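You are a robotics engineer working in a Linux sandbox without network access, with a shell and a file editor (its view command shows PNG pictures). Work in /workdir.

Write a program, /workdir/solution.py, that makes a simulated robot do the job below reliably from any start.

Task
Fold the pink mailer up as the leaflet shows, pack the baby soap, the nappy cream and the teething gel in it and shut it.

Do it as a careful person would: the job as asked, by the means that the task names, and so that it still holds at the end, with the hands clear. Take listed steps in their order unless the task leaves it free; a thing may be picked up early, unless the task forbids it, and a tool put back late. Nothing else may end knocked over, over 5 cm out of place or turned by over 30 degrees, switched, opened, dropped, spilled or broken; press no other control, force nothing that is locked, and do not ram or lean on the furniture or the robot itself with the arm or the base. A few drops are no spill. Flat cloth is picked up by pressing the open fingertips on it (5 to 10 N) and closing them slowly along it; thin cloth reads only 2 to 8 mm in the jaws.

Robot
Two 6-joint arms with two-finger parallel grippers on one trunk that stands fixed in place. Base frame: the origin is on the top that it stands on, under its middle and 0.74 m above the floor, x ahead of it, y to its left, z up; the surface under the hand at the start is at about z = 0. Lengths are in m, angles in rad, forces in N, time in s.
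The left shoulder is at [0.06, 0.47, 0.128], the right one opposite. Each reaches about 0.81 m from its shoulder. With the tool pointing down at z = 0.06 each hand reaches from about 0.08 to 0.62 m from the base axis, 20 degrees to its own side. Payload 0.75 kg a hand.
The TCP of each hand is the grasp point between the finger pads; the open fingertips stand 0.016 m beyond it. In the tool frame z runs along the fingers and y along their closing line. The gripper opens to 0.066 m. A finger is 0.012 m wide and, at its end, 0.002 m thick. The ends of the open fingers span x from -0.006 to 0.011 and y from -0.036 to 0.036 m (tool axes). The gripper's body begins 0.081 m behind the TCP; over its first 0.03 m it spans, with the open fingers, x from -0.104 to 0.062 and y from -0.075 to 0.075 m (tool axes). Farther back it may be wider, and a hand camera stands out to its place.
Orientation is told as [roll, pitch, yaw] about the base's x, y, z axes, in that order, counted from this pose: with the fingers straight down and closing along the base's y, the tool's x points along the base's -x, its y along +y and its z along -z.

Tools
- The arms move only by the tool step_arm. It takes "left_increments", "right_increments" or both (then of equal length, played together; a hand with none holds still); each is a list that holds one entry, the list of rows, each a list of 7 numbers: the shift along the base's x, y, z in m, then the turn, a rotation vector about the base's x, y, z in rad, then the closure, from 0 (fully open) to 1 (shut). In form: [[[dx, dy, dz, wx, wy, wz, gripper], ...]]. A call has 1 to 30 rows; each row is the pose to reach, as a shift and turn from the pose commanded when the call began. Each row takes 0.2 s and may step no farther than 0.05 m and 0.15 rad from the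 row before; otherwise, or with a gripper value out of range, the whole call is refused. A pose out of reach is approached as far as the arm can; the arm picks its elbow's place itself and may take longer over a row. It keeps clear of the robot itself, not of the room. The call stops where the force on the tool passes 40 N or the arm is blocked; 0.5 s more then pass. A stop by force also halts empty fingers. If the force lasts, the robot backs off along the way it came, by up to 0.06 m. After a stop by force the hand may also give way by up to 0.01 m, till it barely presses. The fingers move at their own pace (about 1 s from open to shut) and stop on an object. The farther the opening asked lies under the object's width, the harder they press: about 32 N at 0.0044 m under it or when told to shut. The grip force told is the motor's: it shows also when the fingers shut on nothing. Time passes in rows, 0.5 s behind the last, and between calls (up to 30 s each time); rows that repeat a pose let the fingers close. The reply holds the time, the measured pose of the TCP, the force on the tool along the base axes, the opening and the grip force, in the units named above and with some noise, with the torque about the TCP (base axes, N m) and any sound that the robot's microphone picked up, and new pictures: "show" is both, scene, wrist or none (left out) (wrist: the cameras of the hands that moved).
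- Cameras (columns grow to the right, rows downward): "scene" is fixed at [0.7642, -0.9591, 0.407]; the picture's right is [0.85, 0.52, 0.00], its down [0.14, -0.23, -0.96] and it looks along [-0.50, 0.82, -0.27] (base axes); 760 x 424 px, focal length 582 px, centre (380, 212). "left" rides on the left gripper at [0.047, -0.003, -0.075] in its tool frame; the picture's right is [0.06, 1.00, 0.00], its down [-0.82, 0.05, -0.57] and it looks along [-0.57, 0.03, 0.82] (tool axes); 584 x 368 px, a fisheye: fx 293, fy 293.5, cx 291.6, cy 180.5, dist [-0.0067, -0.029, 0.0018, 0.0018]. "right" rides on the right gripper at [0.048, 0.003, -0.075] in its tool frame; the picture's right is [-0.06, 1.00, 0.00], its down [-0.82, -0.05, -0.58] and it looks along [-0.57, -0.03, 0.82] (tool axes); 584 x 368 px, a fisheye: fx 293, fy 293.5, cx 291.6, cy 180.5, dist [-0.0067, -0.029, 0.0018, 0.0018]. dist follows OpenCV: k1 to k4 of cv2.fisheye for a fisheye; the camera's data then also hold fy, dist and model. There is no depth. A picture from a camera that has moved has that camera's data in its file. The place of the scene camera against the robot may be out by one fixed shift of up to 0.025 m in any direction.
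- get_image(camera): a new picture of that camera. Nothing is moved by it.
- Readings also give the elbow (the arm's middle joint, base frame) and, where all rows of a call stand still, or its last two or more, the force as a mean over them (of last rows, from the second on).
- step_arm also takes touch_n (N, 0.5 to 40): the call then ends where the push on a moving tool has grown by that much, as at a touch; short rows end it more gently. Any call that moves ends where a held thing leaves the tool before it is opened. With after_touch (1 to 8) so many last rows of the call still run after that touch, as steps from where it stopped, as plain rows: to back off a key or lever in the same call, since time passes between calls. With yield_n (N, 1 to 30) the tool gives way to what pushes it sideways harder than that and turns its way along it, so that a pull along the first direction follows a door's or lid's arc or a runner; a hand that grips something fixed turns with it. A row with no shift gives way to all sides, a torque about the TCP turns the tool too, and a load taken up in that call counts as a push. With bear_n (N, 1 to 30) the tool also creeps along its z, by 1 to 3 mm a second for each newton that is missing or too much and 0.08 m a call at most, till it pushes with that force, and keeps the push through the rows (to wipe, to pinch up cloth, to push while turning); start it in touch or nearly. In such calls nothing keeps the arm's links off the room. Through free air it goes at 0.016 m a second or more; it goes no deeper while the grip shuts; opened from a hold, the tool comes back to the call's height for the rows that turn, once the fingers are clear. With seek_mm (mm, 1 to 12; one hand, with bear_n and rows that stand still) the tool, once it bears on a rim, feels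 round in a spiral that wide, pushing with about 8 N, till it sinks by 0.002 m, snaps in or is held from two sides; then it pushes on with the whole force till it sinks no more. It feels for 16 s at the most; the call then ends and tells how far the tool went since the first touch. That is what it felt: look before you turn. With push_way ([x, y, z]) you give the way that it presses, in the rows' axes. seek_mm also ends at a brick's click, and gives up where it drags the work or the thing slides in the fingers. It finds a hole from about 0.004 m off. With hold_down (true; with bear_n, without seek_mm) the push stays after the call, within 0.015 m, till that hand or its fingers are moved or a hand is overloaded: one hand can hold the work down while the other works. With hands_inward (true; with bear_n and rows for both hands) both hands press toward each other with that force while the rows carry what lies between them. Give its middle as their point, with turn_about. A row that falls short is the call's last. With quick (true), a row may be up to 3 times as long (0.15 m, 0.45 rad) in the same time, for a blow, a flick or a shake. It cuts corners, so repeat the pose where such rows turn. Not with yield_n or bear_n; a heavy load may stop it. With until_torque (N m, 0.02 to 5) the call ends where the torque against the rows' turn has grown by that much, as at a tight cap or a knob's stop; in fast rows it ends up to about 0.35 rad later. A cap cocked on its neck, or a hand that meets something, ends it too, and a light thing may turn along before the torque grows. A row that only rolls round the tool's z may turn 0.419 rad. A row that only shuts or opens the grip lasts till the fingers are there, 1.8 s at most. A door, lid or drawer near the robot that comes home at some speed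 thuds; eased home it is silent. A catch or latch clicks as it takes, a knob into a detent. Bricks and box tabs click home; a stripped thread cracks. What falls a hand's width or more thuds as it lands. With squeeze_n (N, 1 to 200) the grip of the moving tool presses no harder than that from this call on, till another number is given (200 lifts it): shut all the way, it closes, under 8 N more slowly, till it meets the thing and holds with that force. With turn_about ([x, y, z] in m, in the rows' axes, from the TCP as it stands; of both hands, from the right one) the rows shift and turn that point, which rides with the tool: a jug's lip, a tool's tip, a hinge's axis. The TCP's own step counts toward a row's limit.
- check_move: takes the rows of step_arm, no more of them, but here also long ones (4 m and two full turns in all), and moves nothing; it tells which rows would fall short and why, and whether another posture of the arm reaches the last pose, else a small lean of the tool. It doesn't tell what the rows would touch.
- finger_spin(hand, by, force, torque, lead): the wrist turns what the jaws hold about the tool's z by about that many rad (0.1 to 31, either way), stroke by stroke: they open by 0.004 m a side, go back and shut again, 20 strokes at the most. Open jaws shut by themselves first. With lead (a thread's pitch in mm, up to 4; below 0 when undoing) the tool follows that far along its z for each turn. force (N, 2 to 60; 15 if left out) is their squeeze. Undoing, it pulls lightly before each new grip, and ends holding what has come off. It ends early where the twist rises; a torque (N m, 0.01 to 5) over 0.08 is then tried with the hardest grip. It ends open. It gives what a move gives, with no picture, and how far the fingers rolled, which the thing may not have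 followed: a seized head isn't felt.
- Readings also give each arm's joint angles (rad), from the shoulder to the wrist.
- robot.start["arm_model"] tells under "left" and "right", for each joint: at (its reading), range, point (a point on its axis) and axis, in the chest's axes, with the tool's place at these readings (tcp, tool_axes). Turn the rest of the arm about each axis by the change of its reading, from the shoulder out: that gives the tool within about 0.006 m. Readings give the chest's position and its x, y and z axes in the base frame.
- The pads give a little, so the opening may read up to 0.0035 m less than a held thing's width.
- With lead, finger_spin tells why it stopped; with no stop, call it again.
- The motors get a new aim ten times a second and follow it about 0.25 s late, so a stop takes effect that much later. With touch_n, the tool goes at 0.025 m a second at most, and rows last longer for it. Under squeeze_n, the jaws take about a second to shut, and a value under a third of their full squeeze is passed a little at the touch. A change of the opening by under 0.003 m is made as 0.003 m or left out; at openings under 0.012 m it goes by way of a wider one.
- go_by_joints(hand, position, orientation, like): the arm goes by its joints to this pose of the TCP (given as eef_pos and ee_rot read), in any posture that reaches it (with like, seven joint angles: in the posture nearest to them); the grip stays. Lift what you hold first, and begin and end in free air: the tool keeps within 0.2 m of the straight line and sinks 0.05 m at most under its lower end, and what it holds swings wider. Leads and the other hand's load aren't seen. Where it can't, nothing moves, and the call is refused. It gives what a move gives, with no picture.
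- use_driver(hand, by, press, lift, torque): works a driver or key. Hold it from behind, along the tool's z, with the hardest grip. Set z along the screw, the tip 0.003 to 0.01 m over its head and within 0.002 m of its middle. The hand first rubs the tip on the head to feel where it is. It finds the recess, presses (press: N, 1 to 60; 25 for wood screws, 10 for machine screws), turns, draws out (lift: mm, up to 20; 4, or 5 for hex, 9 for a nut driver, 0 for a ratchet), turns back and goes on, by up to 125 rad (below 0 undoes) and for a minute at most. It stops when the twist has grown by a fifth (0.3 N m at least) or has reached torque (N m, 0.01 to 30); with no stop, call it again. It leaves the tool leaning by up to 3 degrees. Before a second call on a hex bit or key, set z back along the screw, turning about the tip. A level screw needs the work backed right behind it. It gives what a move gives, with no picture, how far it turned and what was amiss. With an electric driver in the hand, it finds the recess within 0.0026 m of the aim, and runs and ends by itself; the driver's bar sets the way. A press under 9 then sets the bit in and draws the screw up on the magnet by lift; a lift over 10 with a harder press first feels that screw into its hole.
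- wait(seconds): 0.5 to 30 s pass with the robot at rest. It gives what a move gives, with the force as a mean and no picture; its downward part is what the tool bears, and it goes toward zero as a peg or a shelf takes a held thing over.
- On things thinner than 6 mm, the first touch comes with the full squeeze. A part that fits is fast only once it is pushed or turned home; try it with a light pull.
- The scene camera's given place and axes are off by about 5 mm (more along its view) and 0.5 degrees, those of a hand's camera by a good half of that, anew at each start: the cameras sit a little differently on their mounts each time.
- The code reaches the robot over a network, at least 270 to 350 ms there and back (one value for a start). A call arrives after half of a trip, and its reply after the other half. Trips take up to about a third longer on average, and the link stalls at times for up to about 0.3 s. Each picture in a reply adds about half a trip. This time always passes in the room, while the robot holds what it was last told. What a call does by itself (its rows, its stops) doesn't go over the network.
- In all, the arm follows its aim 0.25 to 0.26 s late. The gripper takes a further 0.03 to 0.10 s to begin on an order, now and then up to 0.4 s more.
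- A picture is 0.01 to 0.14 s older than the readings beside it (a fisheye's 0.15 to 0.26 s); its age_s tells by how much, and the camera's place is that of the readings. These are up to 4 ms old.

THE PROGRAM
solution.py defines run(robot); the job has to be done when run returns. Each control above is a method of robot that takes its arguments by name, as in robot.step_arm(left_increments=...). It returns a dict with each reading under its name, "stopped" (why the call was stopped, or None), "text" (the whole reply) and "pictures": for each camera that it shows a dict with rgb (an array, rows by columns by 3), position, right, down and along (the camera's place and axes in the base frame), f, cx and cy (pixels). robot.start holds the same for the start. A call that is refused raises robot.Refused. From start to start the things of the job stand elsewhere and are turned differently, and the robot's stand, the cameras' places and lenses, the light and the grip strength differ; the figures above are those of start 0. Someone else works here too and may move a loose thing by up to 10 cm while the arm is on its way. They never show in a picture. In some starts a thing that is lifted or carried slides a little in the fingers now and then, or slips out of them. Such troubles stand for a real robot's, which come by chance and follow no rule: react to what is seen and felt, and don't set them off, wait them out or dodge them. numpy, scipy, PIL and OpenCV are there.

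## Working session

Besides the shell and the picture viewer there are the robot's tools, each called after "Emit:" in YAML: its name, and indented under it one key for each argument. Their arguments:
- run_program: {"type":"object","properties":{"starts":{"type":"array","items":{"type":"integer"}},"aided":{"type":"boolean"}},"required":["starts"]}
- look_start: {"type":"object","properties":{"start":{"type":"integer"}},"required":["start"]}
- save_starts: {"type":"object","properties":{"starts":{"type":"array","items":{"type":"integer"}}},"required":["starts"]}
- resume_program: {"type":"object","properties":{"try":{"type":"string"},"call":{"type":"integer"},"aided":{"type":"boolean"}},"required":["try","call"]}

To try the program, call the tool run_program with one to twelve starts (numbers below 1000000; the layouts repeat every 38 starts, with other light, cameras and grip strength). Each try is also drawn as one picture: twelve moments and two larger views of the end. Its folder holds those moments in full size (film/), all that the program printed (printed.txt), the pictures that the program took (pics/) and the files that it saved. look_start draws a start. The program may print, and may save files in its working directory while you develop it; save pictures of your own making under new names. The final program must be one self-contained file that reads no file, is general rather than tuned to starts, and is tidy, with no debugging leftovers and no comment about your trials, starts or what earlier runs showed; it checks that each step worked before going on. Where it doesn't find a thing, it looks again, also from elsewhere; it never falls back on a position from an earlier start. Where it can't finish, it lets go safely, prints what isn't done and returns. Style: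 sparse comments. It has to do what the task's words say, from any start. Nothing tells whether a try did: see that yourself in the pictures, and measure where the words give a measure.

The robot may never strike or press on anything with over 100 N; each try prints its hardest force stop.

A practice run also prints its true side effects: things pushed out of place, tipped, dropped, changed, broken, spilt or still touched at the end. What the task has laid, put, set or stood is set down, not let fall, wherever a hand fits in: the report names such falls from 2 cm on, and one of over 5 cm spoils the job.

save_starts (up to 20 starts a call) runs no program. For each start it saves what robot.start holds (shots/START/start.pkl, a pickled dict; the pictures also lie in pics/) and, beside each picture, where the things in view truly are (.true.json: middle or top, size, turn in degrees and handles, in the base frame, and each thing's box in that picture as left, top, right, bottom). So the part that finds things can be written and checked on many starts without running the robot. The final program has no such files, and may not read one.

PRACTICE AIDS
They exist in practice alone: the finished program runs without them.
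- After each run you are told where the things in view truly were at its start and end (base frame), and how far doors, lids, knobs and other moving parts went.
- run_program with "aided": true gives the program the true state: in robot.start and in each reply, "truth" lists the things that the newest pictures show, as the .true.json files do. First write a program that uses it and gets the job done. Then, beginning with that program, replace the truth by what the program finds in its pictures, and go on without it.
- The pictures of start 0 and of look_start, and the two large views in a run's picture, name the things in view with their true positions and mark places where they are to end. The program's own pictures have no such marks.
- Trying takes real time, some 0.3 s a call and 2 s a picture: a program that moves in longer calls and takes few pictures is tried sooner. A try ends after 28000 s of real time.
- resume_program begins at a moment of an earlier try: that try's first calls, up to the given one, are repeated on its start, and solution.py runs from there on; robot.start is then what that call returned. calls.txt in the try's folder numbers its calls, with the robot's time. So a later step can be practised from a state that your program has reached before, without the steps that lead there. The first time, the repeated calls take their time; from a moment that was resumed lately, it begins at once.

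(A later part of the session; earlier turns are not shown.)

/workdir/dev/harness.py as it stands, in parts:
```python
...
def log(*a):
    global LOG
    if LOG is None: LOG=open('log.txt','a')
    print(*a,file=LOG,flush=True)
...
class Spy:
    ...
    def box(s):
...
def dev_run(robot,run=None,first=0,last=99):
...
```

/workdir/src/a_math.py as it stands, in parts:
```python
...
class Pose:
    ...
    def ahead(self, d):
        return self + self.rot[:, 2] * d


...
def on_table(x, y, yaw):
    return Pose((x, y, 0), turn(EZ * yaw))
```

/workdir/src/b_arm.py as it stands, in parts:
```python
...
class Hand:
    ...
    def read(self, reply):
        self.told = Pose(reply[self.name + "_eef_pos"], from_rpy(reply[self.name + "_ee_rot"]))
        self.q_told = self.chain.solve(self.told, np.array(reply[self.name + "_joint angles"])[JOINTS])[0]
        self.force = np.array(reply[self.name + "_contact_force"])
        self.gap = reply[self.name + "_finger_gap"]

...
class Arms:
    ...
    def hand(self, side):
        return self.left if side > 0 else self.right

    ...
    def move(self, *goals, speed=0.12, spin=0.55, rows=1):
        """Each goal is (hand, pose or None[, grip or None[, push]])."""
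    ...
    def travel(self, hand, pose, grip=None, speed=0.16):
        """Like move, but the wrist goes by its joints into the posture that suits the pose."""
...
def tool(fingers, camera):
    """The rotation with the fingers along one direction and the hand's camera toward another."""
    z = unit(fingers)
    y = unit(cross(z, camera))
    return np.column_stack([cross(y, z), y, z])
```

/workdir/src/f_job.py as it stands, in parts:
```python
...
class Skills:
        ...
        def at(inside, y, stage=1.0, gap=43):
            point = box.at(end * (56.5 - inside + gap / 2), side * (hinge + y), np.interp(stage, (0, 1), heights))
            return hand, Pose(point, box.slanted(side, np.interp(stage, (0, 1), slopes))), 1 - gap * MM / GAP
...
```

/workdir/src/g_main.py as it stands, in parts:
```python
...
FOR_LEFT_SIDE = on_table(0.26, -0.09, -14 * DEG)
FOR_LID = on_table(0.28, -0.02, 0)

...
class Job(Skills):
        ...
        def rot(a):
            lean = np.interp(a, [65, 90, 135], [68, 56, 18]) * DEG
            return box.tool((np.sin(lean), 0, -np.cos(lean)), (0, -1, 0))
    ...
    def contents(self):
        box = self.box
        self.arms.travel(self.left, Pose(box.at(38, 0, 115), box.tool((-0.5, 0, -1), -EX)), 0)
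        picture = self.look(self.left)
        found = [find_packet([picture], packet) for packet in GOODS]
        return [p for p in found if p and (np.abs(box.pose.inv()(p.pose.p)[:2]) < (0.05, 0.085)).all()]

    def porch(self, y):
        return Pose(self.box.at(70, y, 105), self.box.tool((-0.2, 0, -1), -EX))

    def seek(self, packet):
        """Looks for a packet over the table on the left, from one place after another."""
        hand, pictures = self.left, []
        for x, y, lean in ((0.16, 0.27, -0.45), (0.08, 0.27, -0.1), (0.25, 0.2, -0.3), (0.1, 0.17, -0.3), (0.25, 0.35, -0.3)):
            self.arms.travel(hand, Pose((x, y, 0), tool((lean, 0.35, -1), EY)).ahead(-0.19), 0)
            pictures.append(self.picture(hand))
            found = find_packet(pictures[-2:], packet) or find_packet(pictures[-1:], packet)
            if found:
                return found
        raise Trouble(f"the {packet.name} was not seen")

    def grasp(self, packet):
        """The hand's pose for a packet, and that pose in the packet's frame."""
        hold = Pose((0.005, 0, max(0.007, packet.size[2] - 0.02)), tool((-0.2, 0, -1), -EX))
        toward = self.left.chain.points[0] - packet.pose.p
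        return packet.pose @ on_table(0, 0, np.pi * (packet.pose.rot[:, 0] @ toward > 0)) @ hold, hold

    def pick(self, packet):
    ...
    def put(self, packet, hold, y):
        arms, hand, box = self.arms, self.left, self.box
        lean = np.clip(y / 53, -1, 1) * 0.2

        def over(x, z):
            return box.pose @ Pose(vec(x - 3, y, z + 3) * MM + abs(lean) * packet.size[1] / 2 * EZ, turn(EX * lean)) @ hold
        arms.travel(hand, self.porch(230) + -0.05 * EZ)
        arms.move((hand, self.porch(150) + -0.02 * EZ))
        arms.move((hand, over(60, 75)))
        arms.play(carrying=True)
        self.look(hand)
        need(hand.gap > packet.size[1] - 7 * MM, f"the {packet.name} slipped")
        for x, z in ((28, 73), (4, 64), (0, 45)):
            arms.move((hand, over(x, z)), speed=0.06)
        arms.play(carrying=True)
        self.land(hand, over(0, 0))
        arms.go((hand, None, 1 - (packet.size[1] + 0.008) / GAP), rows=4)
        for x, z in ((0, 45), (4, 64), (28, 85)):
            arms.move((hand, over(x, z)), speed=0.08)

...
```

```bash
        """A tool that points in from one side, with its camera below it."""
        return self.tool((0, -side, -np.tan(down * DEG)), -EZ)
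'''+s[b:]
open('/workdir/src/d_box.py','w').write(s)
s=open('/workdir/dev/harness.py').read()
a=s.index('def rep(');b=s.index('def overlay(')
s=s[:a]+'''from g_main import *
import f_job,g_main,traceback
CUR=None
def aided(): return 'pink mailer' in CUR.arms.robot.T
def where():
    f=sys._getframe(1);out=[]
    while f:
        if f.f_code.co_filename.endswith(('f_job.py','g_main.py')): return '%s:%d'%(f.f_code.co_name,f.f_lineno)
        f=f.f_back
BACK={long(v):v for v in SHORT.values()}
_play=Arms.play
def play(A,**k):
    used=[h for h in A.hands if any(h in r for r in A.rows)]
    try: _play(A,**k)
    finally:
        if used and CUR.box:
            B=(A.robot.box()+CUR.__dict__.get('bias',0) if aided() else CUR.box.pose).inv()
            log(' [%d]'%A.robot.n,where(),*['%s@%s e%s F%s g%.1f |'%(h.name[0],fm(B(h.now.p)*1000),fm(B.rot@(h.now.p-h.aim.p)*1000),fm(B.rot@h.force),h.gap*1000) for h in used],A.robot.state() if aided() else '')
Arms.play=play
def keep(tag,*data):
    spy=CUR.arms.robot
    for v in data[0]: v.saved=(v.masks,v.dark,v.white);
    import copy
    P=[copy.copy(v) for v in data[0]]
    for v in P: v.masks=v.dark=v.white=v.saved=None
    pickle.dump((P,*data[1:]),open('%s_%04d.pkl'%(tag,spy.n),'wb'))
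def kept(path):
    D=pickle.load(open(path,'rb'))
    for v in D[0]: v.sort()
    return D
_track=track
def track2(P,box,loose):
    r=_track(P,box,loose);spy=CUR.arms.robot;b=r[0];T=None;n=spy.n;f=sys._getframe(2)
    if f.f_code.co_name in('beside','face_lid'): f=f.f_back
    s='%s y%.1f '%(fm(b.pose.p[:2]*1000),rotvec(b.pose.rot)[2]/DEG)+' '.join('%s=%.0f'%(BACK[k],b.bend[k]) for k in loose)
    if aided():
        t=spy.bends();T=Mailer(spy.box()+CUR.bias,spy.bend)
        s+=' err%s '%fm(np.r_[T.pose.inv()(b.pose.p)[:2]*1000,rotvec(b.pose.rot@T.pose.rot.T)[2]/DEG],1)+' '.join('%s=%.0f/%.0f'%(BACK[k],b.bend[k],v) for k,v in t.items() if abs(b.bend[k]-v)>3)
    keep('look',P,box.bent({}),loose,T)
    log('LOOK[%d] %s %s %.2f %.1f'%(n,f.f_code.co_name,P[0].hand.name[0],r[1],r[2]*1000),s)
    return r
f_job.track=track2
_cal=calibrate
def cal2(P,box):
    keep('cal',P,box);b,c=_cal(P,box)
    CUR.bias=(b.pose.p-CUR.arms.robot.box().p) if aided() else np.zeros(3)
    log('CAL',fm(CUR.bias*1000,1),fm(100*c[:,0]/c[:,1]),*[fm(h.base*1000) for h in CUR.arms.hands]);return b,c
g_main.calibrate=cal2
_find=find_packet
def find2(P,g):
    p=_find(P,g);t=CUR.arms.robot.fresh.get(g.name);keep('find'+g.colour,P,g,t)
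    if p or 'contents' not in where(): log('FIND[%d]'%CUR.arms.robot.n,where(),g.colour,p and (fm(CUR.box.pose.inv()(p.pose.p)[:2]*1000)+' %d/%d %s h%d'%(*p.why,p.size[2]*1000)),p and t and 'err%s %.0f'%(fm((p.pose.p-t['centre']-CUR.bias)[:2]*1000),wrap(2*(rotvec(p.pose.rot)[2]-t['yaw']*DEG))/2/DEG) or '')
    return p
g_main.find_packet=find2
def tinit(s,*a): log('TROUBLE',where(),*a)
Trouble.__init__=tinit
def save(tag):
    A=CUR.arms;A.play();r=A.robot;A.robot=None
    pickle.dump((CUR,r.n,r.T,r.bend),open('ck_%s.pkl'%tag,'wb'));A.robot=r
def load(path,robot):
    global CUR
    CUR,n,T,bend=pickle.load(open(path,'rb'))
    spy=Spy(robot,n);T.update(spy.T);spy.T=T if spy.T else {};spy.bend=bend;CUR.arms.robot=spy
    return CUR
def dev_run(robot,run=None,first=0,last=99):
    global CUR
    if run: load('/workdir/runs/%s/ck_%d.pkl'%(run,first),robot)
    else: CUR=Job(Spy(robot))
    for k,(name,stage) in enumerate(CUR.stages()):
        if k<first: continue
        save(k);log('STAGE',k,name,'call',CUR.arms.robot.n,'clicks',CUR.arms.clicks)
        if k>last: break
        try: stage()
        except Exception as e:
            log('FAILED',name,'' if isinstance(e,Trouble) else traceback.format_exc());break
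    else: log('DONE')
    CUR.arms.robot.snap('end')
'''+s[b:]
s=s.replace("    for v in data[0]: v.saved=(v.masks,v.dark,v.white);\n","")
open('/workdir/dev/harness.py','w').write(s)
E
cat > dev/dry.py <<'E'
"""Whole flow on a kinematic stand-in with synthetic pictures: reach, singularities, clearances."""
import sys,re,os; sys.path[:0]=['/workdir/src','/workdir/dev']
from synth import *
import harness,geo,f_job,g_main
from scipy.spatial import cKDTree
os.makedirs('/tmp/dry',exist_ok=True);os.chdir('/tmp/dry');harness.LOG=open('log.txt','w')
first,last=int(sys.argv[1]),int(sys.argv[2]);tray=on_table(*eval(sys.argv[3])) if len(sys.argv)>3 else on_table(0.1,0.27,0)
class Fake:
    class Refused(Exception): pass
    def __init__(s,H):
        s.sent={h.name:h.sent for h in H};s.q={h.name:h.q_told for h in H};s.ch={h.name:h.chain for h in H};s.g={h.name:h.grip for h in H}
        s.goods=[g.placed(tray@on_table(0.08*(i-1),0,np.pi/2)+0.004*EZ) for i,g in enumerate(GOODS)];s.held=None
        s.start={**START,**s.reply()}
    def reply(s):
        o={'stopped':None,'text':''};w=harness.where() or ''
        for n,q in s.q.items():
            P=s.ch[n].tcp(q);o.update({n+'_eef_pos':P.p,n+'_ee_rot':to_rpy(P.rot),n+'_joint angles':np.insert(q,2,0),n+'_contact_force':[0,0,0],n+'_torque':[0,0,0],n+'_finger_gap':max(GAP*(1-s.g[n]),s.held[0].size[1] if s.held else 0.007)})
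        return o
    def step_arm(s,**k):
        for h in harness.CUR.arms.hands:
            n=h.name
            if n+'_increments' in k:
                a=s.sent[n];worst=0
                for r in k[n+'_increments'][0]:
                    P=Pose(a.p+r[:3],turn(r[3:6])@a.rot);q,e=s.ch[n].solve(P,s.q[n]);worst=max(worst,abs(q-s.q[n]).max());s.q[n]=q;s.g[n]=r[6]
                    if e>0.002: log('FAKE short',n,fm(q,1))
                if worst>0.35: log('FAKE fast',n,round(worst,2))
                s.sent[n]=P
                if np.abs(h.q-h.offsets-q).max()<0.15: s.q[n]=h.q-h.offsets
        T=s.ch['left'].tcp(s.q['left'])@TIP
        if s.held: s.held[0].pose=T@s.held[1]
        if s.held and s.g['left']<0.9:
            p=s.held[0].pose;s.held[0].pose=on_table(*p.p[:2],np.arctan2(p.rot[1,0],p.rot[0,0]))+0.003*EZ;s.held=None
        for g in s.goods:
            if not s.held and s.g['left']>0.95 and np.linalg.norm(g.pose.p-T.p)<0.015: s.held=g,T.inv()@g.pose
        return s.reply()
    def wait(s,**k): return s.reply()
    go_by_joints=wait
    def get_image(s,camera):
        n=camera if camera!='scene' else 'left'
        return {'text':'','pictures':{camera:render(n,s.ch[n].tcp(s.q[n]),[harness.CUR.box or Mailer(on_table(0.2,-0.03,0.3))]+s.goods)}}
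Job.land=lambda s,hand,pose:s.arms.go((hand,pose))
Arms.relax=lambda s,hand,push=(0,0,0):s.go((hand,None,None,push))
Arms.settle=lambda s,*a,**k:s.play()
_g=Job.get_under
def gu(*a):
    try: _g(*a)
    except Trouble: pass
Job.get_under=gu
_c=Hand.command
def command(h,*g,**k):
    r=_c(h,*g,**k);J=harness.CUR;w=harness.where()
    if len(g)<3 and abs(h.q[4])<0.28: log('FAKE',w,h.name[0],'q5=%.2f'%abs(h.q[4]))
    W=[x.aim(geo.stack(round(66*(1-x.grip)),0)[1][::2]) for x in J.arms.hands]
    d=cKDTree(W[0]).query(W[1],distance_upper_bound=0.03)[0].min()*1000
    if d<20: log('FAKE',w,'hands=%.0f'%d)
    d=np.linalg.norm(h.aim.ahead(-0.216).p-h.chain.points[1])
    if d<0.175 or d>0.59: log('FAKE',w,h.name[0],'wrist=%.0f'%(d*1000*np.sign(0.3-d)))
    for k,v in geo.clear(h.aim,66*(1-h.grip),J.box,skip=27).items():
        if v<(5 if k[0]!='finger' else 1) and not(k[0]=='finger' and k[1] in PANELS and abs(h.aim.rot[:,1]@J.box.frame(k[1]).rot[:,2])>0.98): log('FAKE',w,h.name[0],'%s/%s=%.0f'%(*k,v))
    return r
Hand.command=command
if first: dev_run(Fake(pickle.load(open('ck_%d.pkl'%first,'rb'))[0].arms.hands),'../../tmp/dry',first,last)
else: dev_run(Fake([Hand(START,n) for n in ('left','right')]),None,0,last)
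pend={}
for a in open('log.txt').read().split('\n'):
    if 'FAKE' in a:
        k,_,v=a[5:].partition('=');pend[k]=min(pend.get(k,1e9),float(v or 0))
    elif not a.startswith(' '):
        if pend: print('   ','; '.join('%s=%g'%kv for kv in pend.items())[:600])
        pend={};print(a[:40] if a.startswith('LOOK') else a)
E
rm dev/fake.py; time python3 dev/dry.py 0 99
```

```text
STAGE 0 find the mailer call 0 clicks 0
CAL (0.0,0.0,0.0) (96,94,97,93,95,96,97,97,98,95,96,94,96,96) (0,-1,0) (0,1,0)
STAGE 1 lay the mailer ready call 38 clicks 0
LOOK[52] lay_ready r 0.89 0.7 (303,-90) 
STAGE 2 raise the front wall call 52 clicks 0
LOOK[59] raise_front r 0.88 0.9 (304,-90
LOOK[85] raise_front r 0.88 0.8 (303,-90
STAGE 3 lift a wing of the lid call 85 clicks 0
LOOK[88] lift_wing r 0.88 0.8 (303,-91) 
    pry:104 r wrist=169; pry:108 r wrist=169; pry:114 r wrist=169
LOOK[120] lift_wing r 0.88 0.9 (303,-91)
STAGE 4 raise the back wall call 120 clicks 0
LOOK[128] raise_back r 0.92 0.8 (302,-92
    pinch:131 r wrist=164; pinch:132 r wrist=160; pinch:134 r wrist=160
LOOK[137] raise_back r 0.93 0.8 (301,-92
LOOK[162] crease_back r 0.92 0.8 (301,-9
STAGE 5 turn in the right ears call 162 clicks 0
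LOOK[165] fold_flap r 0.90 1.0 (301,-93)
    flap:188 r finger/back ear-=0; flap:190 r finger/back ear-=0
LOOK[171] fold_flap r 0.90 1.0 (301,-94)
    flap:188 r finger/front ear-=0; flap:190 r finger/front ear-=0
STAGE 6 turn in the left ears call 174 clicks 0
LOOK[182] fold_flap l 0.89 1.0 (301,-94)
    flap:188 l finger/back ear+=0; flap:190 l finger/back ear+=0
LOOK[189] fold_flap l 0.91 0.9 (301,-93)
    flap:188 l finger/front ear+=0; flap:190 l finger/front ear+=0
STAGE 7 lock the right wall call 193 clicks 0
LOOK[203] side_wall r 0.87 0.7 (300,-93)
TROUBLE get_under:219 no finger got under the top- panel
    roll:185 r rail/inner-=0; roll:185 hands=11; roll:188 hands=18; roll:188 r finger/top-=0; roll:190 r finger/top-=0; right_wall:208 r finger/top-=0; right_wall:211 r finger/top-=0
STAGE 8 lock the left wall call 265 clicks 0
    shift:245 r finger/top-=0; shift:247 r finger/top-=0
LOOK[270] side_wall l 0.92 0.8 (259,-89)
TROUBLE get_under:219 no finger got under the top+ panel
    roll:185 l rail/inner+=0; roll:188 l finger/top+=0; roll:190 l finger/top+=0
STAGE 9 fold the wings call 336 clicks 0
LOOK[340] fold_flap l 0.91 0.8 (259,-89)
    flap:187 l finger/wing+=0; flap:188 l finger/wing+=0; flap:190 l finger/wing+=0; shift:245 r finger/top-=0; shift:247 r finger/top-=0
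LOOK[347] steady l 0.90 0.8 (280,-19) y0
LOOK[362] fold_flap r 0.92 0.7 (280,-20)
    flap:187 r finger/wing-=0; flap:188 r finger/wing-=0; flap:190 r finger/wing-=0
STAGE 10 fold the tuck flap call 365 clicks 0
LOOK[368] fold_tuck r 0.89 0.7 (280,-21)
    pinch:131 r wrist=169; fold_tuck:251 r wrist=173; face_lid:237 r wrist=158
LOOK[379] fold_tuck r 0.88 0.7 (280,-22)
STAGE 11 pack the goods call 379 clicks 0
    pack:331 l wrist=-605
TROUBLE pack:331 the left hand cannot reach [0.35, -0.023, 0.105], joints [0.97, 1.12, 0.08, 0.17, 2.04, 1.03]
FAILED pack the goods 

real	0m25.331s
user	0m25.530s
sys	0m0.307s
```

```bash
cd /workdir && python3 - <<'E'
s=open('src/g_main.py').read()
s=s.replace("on_table(0.28, -0.02, 0)","on_table(0.25, 0.025, 0)")
s=s.replace("box.at(38, 0, 115), box.tool((-0.5, 0, -1), -EX)","box.at(38, 15, 115), box.tool((-0.5, -0.15, -1), -EX)")
s=s.replace("self.box.at(70, y, 105), self.box.tool((-0.2, 0, -1), -EX)","self.box.at(70, y, 105), self.box.tool((-0.2, -0.2, -1), -EX)")
s=s.replace('''((0.16, 0.27, -0.45), (0.08, 0.27, -0.1), (0.25, 0.2, -0.3), (0.1, 0.17, -0.3), (0.25, 0.35, -0.3)):
            self.arms.travel(hand, Pose((x, y, 0), tool((lean, 0.35, -1), EY)).ahead(-0.19), 0)''','''((0.24, 0.27, 0), (0.14, 0.27, 0), (0.08, 0.24, -0.2), (0.33, 0.24, -0.2), (0.25, 0.33, 0.2)):
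            self.arms.travel(hand, Pose((x, y, 0.16), tool((-0.7, lean, -1), -EX)), 0)''')
s=s.replace('''        toward = self.left.chain.points[0] - packet.pose.p
        return packet.pose @ on_table(0, 0, np.pi * (packet.pose.rot[:, 0] @ toward > 0)) @ hold, hold
''','''
        def room(pose):
            tail = pose((-0.12, 0, -0.14))
            return min(np.max(np.abs(self.box.pose.inv()(tail)[:2]) - (0.08, 0.09)), np.hypot(*tail[:2]) - 0.05,
                       np.hypot(*(tail - self.left.chain.points[0])[:2]) - 0.1, 0.02) + 0.002 * pose.rot[1, 0]
        return max((packet.pose @ on_table(0, 0, yaw) @ hold for yaw in (0, np.pi)), key=room), hold
''')
open('src/g_main.py','w').write(s)
E
python3 dev/dry.py 9 99 | cut -c1-420; python3 dev/dry.py 11 11 '(0.13,0.245,0)' | grep -v '^LOOK\|^FIND'| cut -c1-420
```

```text
STAGE 9 fold the wings call 336 clicks 0
LOOK[340] fold_flap l 0.91 0.8 (259,-89)
    flap:187 l finger/wing+=0; flap:188 l finger/wing+=0; flap:190 l finger/wing+=0; shift:245 r finger/top-=0; shift:247 r finger/top-=0
LOOK[347] steady l 0.89 0.9 (250,26) y0.
LOOK[362] fold_flap r 0.92 0.7 (250,25) 
    flap:187 r finger/wing-=0; flap:188 r finger/wing-=0; flap:190 r finger/wing-=0
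STAGE 10 fold the tuck flap call 366 clicks 0
LOOK[369] fold_tuck r 0.88 0.7 (250,24) 
LOOK[380] fold_tuck r 0.88 0.7 (251,23) 
STAGE 11 pack the goods call 380 clicks 0
LOOK[385] contents l 0.89 0.8 (251,23) y
FIND[385] contents:259 yellow (-73,244) 652/21 [198 223] h20 
FIND[387] seek:271 green None 
FIND[387] seek:271 green None 
FIND[389] seek:271 green (-234,244) 708/8 [205 216] h18 
FIND[392] pick:292 green (-234,244) 1672/13 [213 217] h18 
LOOK[400] put l 0.79 0.8 (252,22) y-0.9 
LOOK[406] contents l 0.88 0.8 (252,22) y
FIND[406] contents:259 green (-3,-51) 1076/21 [187 198] h18 
FIND[406] contents:259 yellow (-75,245) 645/17 [199 223] h20 
FIND[408] seek:271 blue (-155,245) 796/27 [155 199] h20 
FIND[411] pick:292 blue (-156,245) 2051/22 [238 246] h20 
LOOK[418] put l 0.79 0.8 (253,21) y-1.0 
LOOK[424] contents l 0.90 0.8 (253,20) y
FIND[424] contents:259 green (-4,-50) 1070/37 [191 200] h18 
FIND[424] contents:259 blue (-3,53) 1360/30 [220 242] h20 
FIND[424] contents:259 yellow (-77,246) 636/15 [197 222] h20 
FIND[426] seek:271 yellow (-77,248) 1111/21 [219 228] h20 
FIND[429] pick:292 yellow (-78,248) 2532/29 [219 221] h20 
LOOK[437] put l 0.74 0.8 (253,20) y-1.1 
LOOK[443] contents l 0.90 0.8 (254,19) y
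FIND[443] contents:259 green (-4,-49) 1083/20 [195 204] h18 
FIND[443] contents:259 blue (-4,54) 1368/28 [209 225] h20 
FIND[443] contents:259 yellow (-3,1) 1613/35 [253 277] h20 
STAGE 12 shut the lid call 443 clicks 0
LOOK[447] steady l 0.93 0.8 (254,19) y-1
LOOK[454] close_lid r 0.90 0.7 (254,19) 
    close_lid:365 r finger/tuck=1
LOOK[462] close_lid r 0.88 0.7 (254,18) 
DONE

STAGE 11 pack the goods call 380 clicks 0
    put:315 l bulk/lid=0; put:315 l bulk/tuck=0; put:315 l bulk/wing+=0
STAGE 12 shut the lid call 443 clicks 0
```

```bash
cd /workdir && python3 - <<'E'
s=open('src/g_main.py').read()
s=s.replace('''        arms.travel(hand, self.porch(230) + -0.05 * EZ)
''','''        aside = self.porch(255) + -0.055 * EZ
        arms.move((hand, Pose(aside.p, hand.aim.rot)))
        arms.travel(hand, aside)
''')
open('src/g_main.py','w').write(s)
E
python3 dev/dry.py 11 11 '(0.13,0.245,0)' | grep -v '^LOOK\|^FIND'| cut -c1-420;python3 dev/dry.py 11 11 '(0.08,0.3,-0.3)' | grep -v '^LOOK\|^FIND'| cut -c1-420
cat > dev/use.sh <<'E'
#!/bin/bash
# use.sh [run first] [last]: writes the development solution.py
cd /workdir
if [ -n "$2" ]; then A="'$1',$2,${3:-99}"; grep "^STAGE $2 " runs/$1/log.txt; else A="None,0,${1:-99}"; fi
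cat > solution.py <<F
import sys; sys.path[:0]=['/workdir/src','/workdir/dev']
from harness import dev_run
def run(robot): dev_run(robot,$A)
F
E
bash dev/use.sh
```

```text
STAGE 11 pack the goods call 380 clicks 0
    put:316 l bulk/lid=1; put:316 l bulk/tuck=3; put:316 l bulk/wing+=0
    put:316 l bulk/lid=0; put:316 l bulk/tuck=0; put:316 l bulk/wing+=0
STAGE 12 shut the lid call 444 clicks 0

STAGE 11 pack the goods call 380 clicks 0
STAGE 12 shut the lid call 444 clicks 0
```

Emit:
run_program:
  starts: [13]
  aided: true

```text
start 13: the program ran to its end; ended at 866 s after 567 calls; force stops 0; side effects: gift box right inner is still touched; gift box left side is still touched; gift box left inner is still touched; picture: runs/051_start13/film.png
truly, at the start (base frame, m): pink mailer middle [0.226, -0.036, 0.002], turned 87.0 degrees; baby soap middle [0.179, 0.29, 0.014], turned 109.0 degrees; pink mailer inside top [0.222, -0.036, 0.003], turned 87.0 degrees; nappy cream middle [0.101, 0.263, 0.014], turned 109.0 degrees; teething gel middle [0.025, 0.238, 0.013], turned 109.0 degrees; pink mailer front wall middle [0.312, -0.04, 0.002], turned to 0.0 degrees (shut 90.0, open 0.0); pink mailer right front ear middle [0.318, 0.079, 0.002], turned to -0.0 degrees (shut 90.0, open 0.0); pink mailer right outer wall middle [0.233, 0.093, 0.002], turned to -0.0 degrees (shut 90.0, open 0.0); pink mailer right wall top middle [0.235, 0.127, 0.002], turned to 0.0 degrees (shut 90.0, open 0.0); pink mailer back wall middle [0.139, -0.031, 0.002], turned to -0.0 degrees (shut 90.0, open 0.0); pink mailer right inner wall middle [0.236, 0.16, 0.002], turned to 0.0 degrees (shut 90.0, open 0.0); pink mailer left front ear middle [0.305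, -0.16, 0.002], turned to -0.0 degrees (shut 90.0, open 0.0); pink mailer right back ear middle [0.147, 0.089, 0.002], turned to 0.0 degrees (shut 90.0, open 0.0); pink mailer left outer wall middle [0.219, -0.165, 0.002], turned to -0.0 degrees (shut 90.0, open 0.0); pink mailer left wall top middle [0.217, -0.198, 0.002], turned to 0.0 degrees (shut 90.0, open 0.0); pink mailer left back ear middle [0.134, -0.151, 0.002], turned to 0.0 degrees (shut 90.0, open 0.0)
truly, at the end (base frame, m): pink mailer middle [0.265, -0.095, 0.002], turned 77.0 degrees; baby soap middle [0.179, 0.29, 0.014], turned 109.0 degrees; pink mailer inside top [0.261, -0.094, 0.003], turned 77.0 degrees; nappy cream middle [0.101, 0.263, 0.014], turned 109.0 degrees; teething gel middle [0.025, 0.238, 0.013], turned 109.0 degrees; pink mailer left wall top middle [0.243, -0.187, 0.063], turned to 79.6 degrees (shut 90.0, open 0.0); pink mailer left inner wall middle [0.244, -0.184, 0.034], turned to 100.7 degrees (shut 90.0, open 0.0); pink mailer left outer wall middle [0.243, -0.19, 0.032], turned to 90.4 degrees (shut 90.0, open 0.0); pink mailer left front ear middle [0.275, -0.195, 0.032], turned to 90.0 degrees (shut 90.0, open 0.0); pink mailer left back ear middle [0.212, -0.18, 0.032], turned to 90.0 degrees (shut 90.0, open 0.0); pink mailer right inner wall middle [0.309, 0.095, 0.013], turned to 5.5 degrees (shut 90.0, open 0.0); pink mailer right wall top middle [0.302, 0.064, 0.005], turned to 5.8 degrees (shut 90.0, open 0.0); pink mailer left lid wing middle [0.179, -0.187, 0.118], turned to -2.0 degrees (shut 90.0, open 0.0); pink mailer right outer wall middle [0.294, 0.031, 0.003], turned to 2.8 degrees (shut 90.0, open 0.0); pink mailer front wall middle [0.321, -0.108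, 0.032], turned to 87.7 degrees (shut 90.0, open 0.0); pink mailer back wall middle [0.209, -0.082, 0.032], turned to 87.8 degrees (shut 90.0, open 0.0)
truly, parts that move: pink mailer front wall turns from 90 (shut) to 0 (open) degrees: 0 at the start, 0 to 148.6 on the way, 87.7 at the end; pink mailer right front ear turns from 90 (shut) to 0 (open) degrees: -0 at the start, -10.8 to 172 on the way, 89.9 at the end; pink mailer right outer wall turns from 90 (shut) to 0 (open) degrees: -0 at the start, -0.8 to 3.1 on the way, 2.8 at the end; pink mailer right wall top turns from 90 (shut) to 0 (open) degrees: 0 at the start, -0.4 to 5.8 on the way, 5.8 at the end; pink mailer back wall turns from 90 (shut) to 0 (open) degrees: -0 at the start, -0 to 150.4 on the way, 87.8 at the end; pink mailer right inner wall turns from 90 (shut) to 0 (open) degrees: 0 at the start, 0 to 5.5 on the way, 5.5 at the end; pink mailer left front ear turns from 90 (shut) to 0 (open) degrees: -0 at the start, -28.6 to 172 on the way, 90 at the end; pink mailer right back ear turns from 90 (shut) to 0 (open) degrees: 0 at the start, -36.9 to 172 on the way, 91.4 at the end
```

```bash
cd /workdir && grep -v '^ \[' runs/051_start13/log.txt | cut -c1-200
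```

```text
STAGE 0 find the mailer call 0 clicks 0
CAL (-3.8,1.5,0.0) (95,96,90,93,97,92,99,94,89,91,97,91,89,95) (-1,0,1) (1,0,0)
STAGE 1 lay the mailer ready call 38 clicks 0
LOOK[74] lay_ready r 0.89 0.7 (294,-84) y9.3  err(-1.8,-1.3,-0.4) 
LOOK[113] lay_ready r 0.90 0.7 (304,-90) y11.9  err(-1.5,-0.9,-0.1) 
STAGE 2 raise the front wall call 113 clicks 0
LOOK[135] raise_front r 0.84 2.0 (306,-92) y11.5 F=-0 err(0.0,-3.8,-0.7) 
LOOK[138] raise_front r 0.84 1.3 (306,-90) y11.7 F=-0 err(0.9,-2.0,-0.4) 
LOOK[155] raise_front r 0.85 0.8 (301,-94) y10.8 F=88 fe+=-12 fe-=-11 err(-1.8,-1.5,-0.2) 
STAGE 3 lift a wing of the lid call 155 clicks 0
LOOK[158] lift_wing r 0.87 0.9 (300,-94) y10.6 w-=0 err(-2.6,-1.2,-0.2) t-=-0/7
LOOK[200] lift_wing r 0.86 0.8 (300,-93) y10.3 w-=13 err(-2.4,-1.5,0.0) F=89/86
LOOK[242] lift_wing r 0.85 0.8 (300,-93) y10.2 w-=14 err(-2.5,-1.5,-0.3) F=89/86
LOOK[287] lift_wing r 0.84 0.9 (300,-94) y10.2 w-=42 err(-3.0,-1.8,-0.2) F=90/86
STAGE 4 raise the back wall call 287 clicks 0
LOOK[305] raise_back r 0.85 0.8 (300,-93) y10.2 w-=42 err(-2.7,-1.8,-0.3) o-=-0/4 t-=0/-9
LOOK[317] raise_back r 0.85 1.0 (304,-92) y11.2 B=67 be+=-0 be-=1 w-=-2 err(-3.1,-2.2,-0.6) 
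LOOK[337] crease_back r 0.87 0.9 (304,-91) y11.3 B=88 be+=-14 be-=-15 err(-2.8,-1.0,-0.2) 
STAGE 5 turn in the right ears call 337 clicks 0
LOOK[340] fold_flap r 0.82 0.9 (305,-91) y11.4 be-=-16 err(-2.0,-0.8,-0.2) 
LOOK[346] fold_flap r 0.79 1.1 (305,-91) y11.4 fe-=-11 err(-1.8,-0.8,-0.1) 
STAGE 6 turn in the left ears call 349 clicks 0
LOOK[371] fold_flap l 0.80 0.9 (303,-92) y10.5 be+=-16 err(-1.1,-1.4,-0.3) be-=93/97
LOOK[378] fold_flap l 0.81 1.0 (305,-91) y9.9 fe+=-11 err(-1.4,-0.3,-0.3) lid=-0/-4
STAGE 7 lock the right wall call 382 clicks 0
LOOK[404] side_wall r 0.77 0.8 (301,-93) y10.7  err(-2.3,-0.9,0.1) 
STAGE 8 lock the left wall call 452 clicks 0
LOOK[457] side_wall l 0.77 0.8 (261,-91) y-14.1  err(-1.0,0.4,-0.4) t-=90/79 i-=90/101 fe-=94/90 be-=95/90
   [527] heard: click, click
TROUBLE get_under:219 no finger got under the top+ panel
FAILED lock the left wall 
```

```bash
cd /workdir && f() { awk -v a=$1 -v b=$2 '/^ \[/{n=substr($1,2)+0; if(n>=a&&n<=b)print}' runs/051_start13/log.txt; }; f 405 442 | sed -E 's/ (B|F|be.|fe.|lid|w.|tuck)=-?[0-9]+//g; s/ g[0-9.]+ \|//; s/ e\([^)]*\)//; s/get_under/gu/;s/box\([^)]*\) y[-0-9.]*//' | grep -v land | awk 'NR<30'; f 458 505 | sed -E 's/ (B|F|be.|fe.|lid|w.|tuck|[oti]-)=-?[0-9]+//g; s/ g[0-9.]+ \|//; s/ e\([^)]*\)//; s/get_under/gu/;s/box\([^)]*\) y[-0-9.]*//'; f 165 197 | sed -E 's/ (B|F|be.|fe.|tuck|[oti].)=-?[0-9]+//g; s/ g[0-9.]+ \|//; s/ e\([^)]*\)//;s/box\([^)]*\) y[-0-9.]*//'
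```

```text
 [418] gu:208 r@(0,-207,27) F(1,-1,-1) 
 [419] gu:208 r@(-1,-206,27) F(2,-3,2) 
 [420] gu:208 r@(-1,-206,27) F(2,-6,2) 
 [421] gu:208 r@(0,-206,27) F(3,-8,0) 
 [422] gu:215 r@(0,-206,27) F(1,-6,-2) 
 [423] gu:215 r@(0,-205,30) F(1,-8,-2) 
 [424] gu:215 r@(-1,-206,31) F(1,-8,0) 
 [425] gu:215 r@(-1,-206,33) F(1,-6,-2) 
 [426] gu:215 r@(-1,-205,38) F(0,-7,-2)  i-=4 t-=4
 [427] gu:215 r@(-1,-204,42) F(1,-6,-1)  i-=6 t-=6
 [439] gu:208 r@(-1,-211,27) F(1,-4,2) 
 [440] gu:208 r@(-3,-205,27) F(1,-1,0) 
 [441] gu:208 r@(-5,-199,27) F(1,-2,-1) 
 [442] gu:210 r@(-6,-198,27) F(1,0,-1) 
 [458] land:58 l@(1,211,35) F(0,-1,2) 
 [459] land:58 l@(3,212,34) F(-3,0,0) 
 [460] land:59 l@(4,211,32) F(-1,2,1) 
 [461] land:62 l@(5,211,32) F(0,0,2) 
 [462] land:62 l@(5,211,31) F(-1,0,1) 
 [463] land:62 l@(5,211,30) F(-1,0,2) 
 [464] land:62 l@(5,211,30) F(0,0,1) 
 [465] land:62 l@(5,211,29) F(0,0,0) 
 [466] land:62 l@(5,211,29) F(-1,0,2) 
 [467] land:62 l@(4,211,27) F(0,0,2) 
 [468] land:62 l@(4,212,27) F(-3,3,6) 
 [469] land:64 l@(4,212,27) F(3,-1,1) 
 [470] gu:208 l@(-2,205,28) F(2,0,0) 
 [471] gu:208 l@(-2,204,28) F(3,3,1) 
 [472] gu:208 l@(-2,204,28) F(0,5,3) 
 [473] gu:208 l@(-3,204,28) F(2,5,0) 
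 [474] gu:215 l@(-3,204,29) F(2,6,-2) 
 [475] gu:215 l@(-2,204,31) F(1,6,-2) 
 [476] gu:215 l@(-2,204,32) F(1,6,-2) 
 [477] gu:215 l@(-2,204,34) F(0,5,-2) 
 [478] gu:215 l@(-2,203,39) F(1,5,-2)  i+=4 t+=4
 [479] gu:215 l@(-2,203,43) F(0,5,-2)  i+=5 t+=5
 [480] land:58 l@(3,213,35) F(-2,0,1) 
 [481] land:58 l@(5,213,36) F(-2,1,1) 
 [482] land:58 l@(4,214,33) F(1,0,0) 
 [483] land:58 l@(3,213,34) F(-1,1,-2) 
 [484] land:59 l@(5,213,35) F(0,1,2) 
 [485] land:62 l@(5,212,33) F(0,1,1) 
 [486] land:62 l@(5,212,32) F(0,0,2) 
 [487] land:62 l@(5,212,31) F(0,1,2) 
 [488] land:62 l@(5,213,30) F(0,1,2) 
 [489] land:62 l@(5,213,29) F(-2,0,1) 
 [490] land:62 l@(4,213,28) F(0,0,0) 
 [491] land:62 l@(4,213,27) F(-1,1,3) 
 [492] land:62 l@(4,213,27) F(-3,4,7) 
 [493] land:64 l@(5,213,27) F(0,0,2) 
 [494] gu:208 l@(-1,206,28) F(3,2,1) 
 [495] gu:208 l@(-2,205,28) F(2,3,0) 
 [496] gu:208 l@(-2,205,28) F(1,6,1) 
 [497] gu:208 l@(-3,204,28) F(2,7,0) 
 [498] gu:215 l@(-2,204,29) F(2,7,-2) 
 [499] gu:215 l@(-2,204,31) F(0,8,-2) 
 [500] gu:215 l@(-2,204,32) F(0,8,-3) 
 [501] gu:215 l@(-2,204,34) F(1,7,-2) 
 [502] gu:215 l@(-2,204,39) F(0,6,-1)  i+=3 t+=4
 [503] gu:215 l@(-2,203,43) F(0,5,-2)  i+=4 o+=3 t+=5
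 [504] land:58 l@(4,213,36) F(-1,1,1) 
 [505] land:58 l@(5,213,35) F(-1,1,1) 
 [165] land:62 r@(-180,-125,13) F(0,0,1)  
 [166] land:62 r@(-180,-125,12) F(1,0,2)  
 [167] land:62 r@(-181,-125,12) F(1,0,1)  
 [168] land:62 r@(-180,-125,11) F(-3,-8,13)  
 [169] land:64 r@(-180,-125,11) F(-1,0,1)  
 [170] pry:108 r@(-182,-123,12) F(1,1,-1)  
 [171] pry:108 r@(-183,-122,13) F(0,0,-1)  
 [172] pry:108 r@(-183,-121,13) F(1,-5,1)  
 [173] pry:108 r@(-183,-121,12) F(1,-5,-1)  
 [174] pry:108 r@(-184,-121,12) F(0,-8,-1)  
 [175] pry:108 r@(-184,-120,12) F(0,-8,2)  
 [176] pry:108 r@(-185,-120,12) F(-1,-8,1)  
 [177] pry:108 r@(-185,-120,12) F(0,-10,0)  
 [178] pry:116 r@(-184,-121,13) F(0,-11,-2)  
 [179] pry:116 r@(-184,-120,13) F(-1,-11,-2)  
 [180] pry:116 r@(-183,-121,14) F(0,-12,-3)  
 [181] pry:116 r@(-183,-121,16) F(-1,-12,-1)  w-=3
 [182] pry:116 r@(-183,-120,19) F(-1,-10,-1)  w-=6
 [183] pry:116 r@(-182,-120,22) F(0,-11,-2)  w-=10
 [184] pry:116 r@(-182,-119,25) F(0,-10,-2)  w-=13
 [185] pry:116 r@(-182,-118,29) F(1,-10,0)  w-=18
 [186] pry:116 r@(-182,-117,34) F(0,-7,-1)  w-=23
 [187] pry:116 r@(-182,-115,37) F(1,-7,0)  w-=27
 [188] pry:116 r@(-182,-113,40) F(3,-5,-1)  w-=31
 [189] pry:116 r@(-182,-112,42) F(2,-4,-1)  w-=34
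 [190] pry:116 r@(-187,-107,46) F(0,0,-2)  w-=12
 [191] pry:116 r@(-186,-105,48) F(0,-1,-1)  w-=12
 [192] pry:116 r@(-186,-102,50) F(1,0,-2)  w-=12
 [193] pry:116 r@(-187,-101,50) F(0,-1,-1)  w-=12
 [194] pry:116 r@(-186,-98,50) F(-2,-1,0)  w-=12
 [195] pry:116 r@(-187,-94,49) F(-1,-2,-1)  w-=12
 [196] pry:116 r@(-188,-90,46) F(-2,-2,1)  w-=12
 [197] pry:120 r@(-183,-76,82) F(0,0,-2)  w-=12
```

```bash
cd /workdir && cat > dev/lg.sh <<'E'
#!/bin/bash
# lg.sh run from to keepRegex : per-call log with only the matching bends
python3 - "$@" <<'F'
import sys,re
run,a,b,keep=sys.argv[1],int(sys.argv[2]),int(sys.argv[3]),sys.argv[4]
for l in open(f'/workdir/runs/{run}/log.txt'):
    m=re.match(r' +\[(\d+)\]',l)
    if m and a<=int(m[1])<=b:
        if '|' not in l: print(l.strip()[:200]);continue
        h,t=l.rsplit('|',1)
        if 'err' not in keep: h=re.sub(r' e\([^)]*\)','',h)
        if 'gap' not in keep: h=re.sub(r' g[0-9.-]+ ',' ',h)
        print(h.strip(),*[w for w in t.split() if re.match('(%s)[=(0-9-]'%keep,w)])
F
E
bash dev/lg.sh 051_start13 210 285 'w-' | grep -v land | cut -d' ' -f3- | paste - - 
```

```text
r@(-183,-125,12) F(1,-1,-2) w-=12	r@(-184,-124,12) F(1,1,0) w-=12
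r@(-187,-122,12) F(-1,-1,-1) w-=12	r@(-189,-121,12) F(-1,-1,0) w-=12
r@(-191,-119,13) F(1,0,0) w-=12	r@(-193,-117,13) F(0,0,-1) w-=12
r@(-194,-114,14) F(0,-1,0) w-=13	r@(-197,-113,13) F(0,0,-1) w-=13
r@(-199,-111,14) F(0,-1,-1) w-=16	r@(-203,-108,14) F(1,-1,-2) w-=18
r@(-206,-106,14) F(0,-1,-2) w-=20	r@(-209,-105,15) F(1,-2,-2) w-=22
r@(-212,-103,15) F(1,0,-3) w-=23	r@(-214,-102,15) F(1,-1,-3) w-=24
r@(-217,-101,15) F(0,0,-1) w-=14	r@(-220,-98,16) F(0,0,0) w-=14
r@(-221,-95,18) F(0,0,-1) w-=14	r@(-224,-91,20) F(0,0,-1) w-=14
r@(-225,-86,23) F(-1,0,-1) w-=14	r@(-226,-82,25) F(-1,-1,0) w-=14
r@(-227,-79,27) F(-1,-1,-2) w-=14	r@(-228,-75,30) F(0,-1,-2) w-=14
r@(-228,-71,32) F(-1,-1,0) w-=14	r@(-229,-67,36) F(0,-1,0) w-=14
r@(-229,-59,42) F(0,0,-1) w-=14	r@(-229,-51,42) F(-1,-1,1) w-=14
r@(-229,-20,101) F(1,1,-2) w-=14	r@(-179,-185,115) F(-1,1,-1) w-=14
r@(-181,-125,11) F(1,-3,2) w-=14	r@(-184,-123,11) F(2,0,0) w-=14
r@(-186,-122,12) F(1,-1,1) w-=14	r@(-188,-119,12) F(1,0,0) w-=14
r@(-190,-116,12) F(-1,1,-1) w-=14	r@(-193,-114,13) F(0,-1,0) w-=14
r@(-195,-112,13) F(0,0,-1) w-=14	r@(-196,-110,13) F(1,-1,-1) w-=16
r@(-199,-109,13) F(0,-1,-2) w-=18	r@(-203,-107,13) F(1,-2,-2) w-=20
r@(-205,-105,14) F(1,0,-2) w-=22	r@(-208,-103,14) F(1,-2,-1) w-=24
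r@(-209,-101,14) F(0,-2,-2) w-=25	r@(-211,-100,15) F(1,-3,-2) w-=27
r@(-212,-98,16) F(0,-3,0) w-=30	r@(-214,-95,17) F(0,-3,0) w-=32
r@(-215,-93,18) F(-1,-3,-1) w-=35	r@(-216,-90,19) F(1,-2,-3) w-=38
r@(-217,-88,20) F(1,-2,-2) w-=41	r@(-217,-85,21) F(0,-3,-1) w-=43
r@(-218,-82,23) F(0,-2,-1) w-=47	r@(-218,-81,24) F(-1,-5,-3) w-=48
r@(-219,-80,24) F(0,-5,-2) w-=50	r@(-218,-80,24) F(1,-7,-1) w-=52
r@(-219,-74,28) F(-1,-2,-5) w-=66	r@(-219,-68,30) F(-2,-5,2) w-=80
r@(-217,-34,95) F(0,1,-1) w-=40	r@(-180,-184,116) F(1,0,1) w-=40
```

```bash
cd /workdir && ls && ls src dev && wc -l src/* && cat src/a_math.py src/b_arm.py
```

```text
dev
old
pics
runs
shots
solution.py
src
start0
dev:
__pycache__
an1.py
an2.py
an3.py
an4.py
cam.py
dry.py
fit1.pkl
flat.py
geo.py
geom0.py
grip.py
harness.py
kin.py
lg.sh
mont.py
opt_ear.py
poses0.npy
rect1.py
show.sh
synth.py
t_cal.py
t_cal2.py
t_cal3.py
table.py
use.sh

src:
__pycache__
a_math.py
b_arm.py
c_cam.py
d_box.py
e_see.py
f_job.py
g_main.py
      0 src/__pycache__
     92 src/a_math.py
    241 src/b_arm.py
     47 src/c_cam.py
    119 src/d_box.py
    204 src/e_see.py
    257 src/f_job.py
    377 src/g_main.py
   1337 totalwc: src/__pycache__: Is a directory
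```

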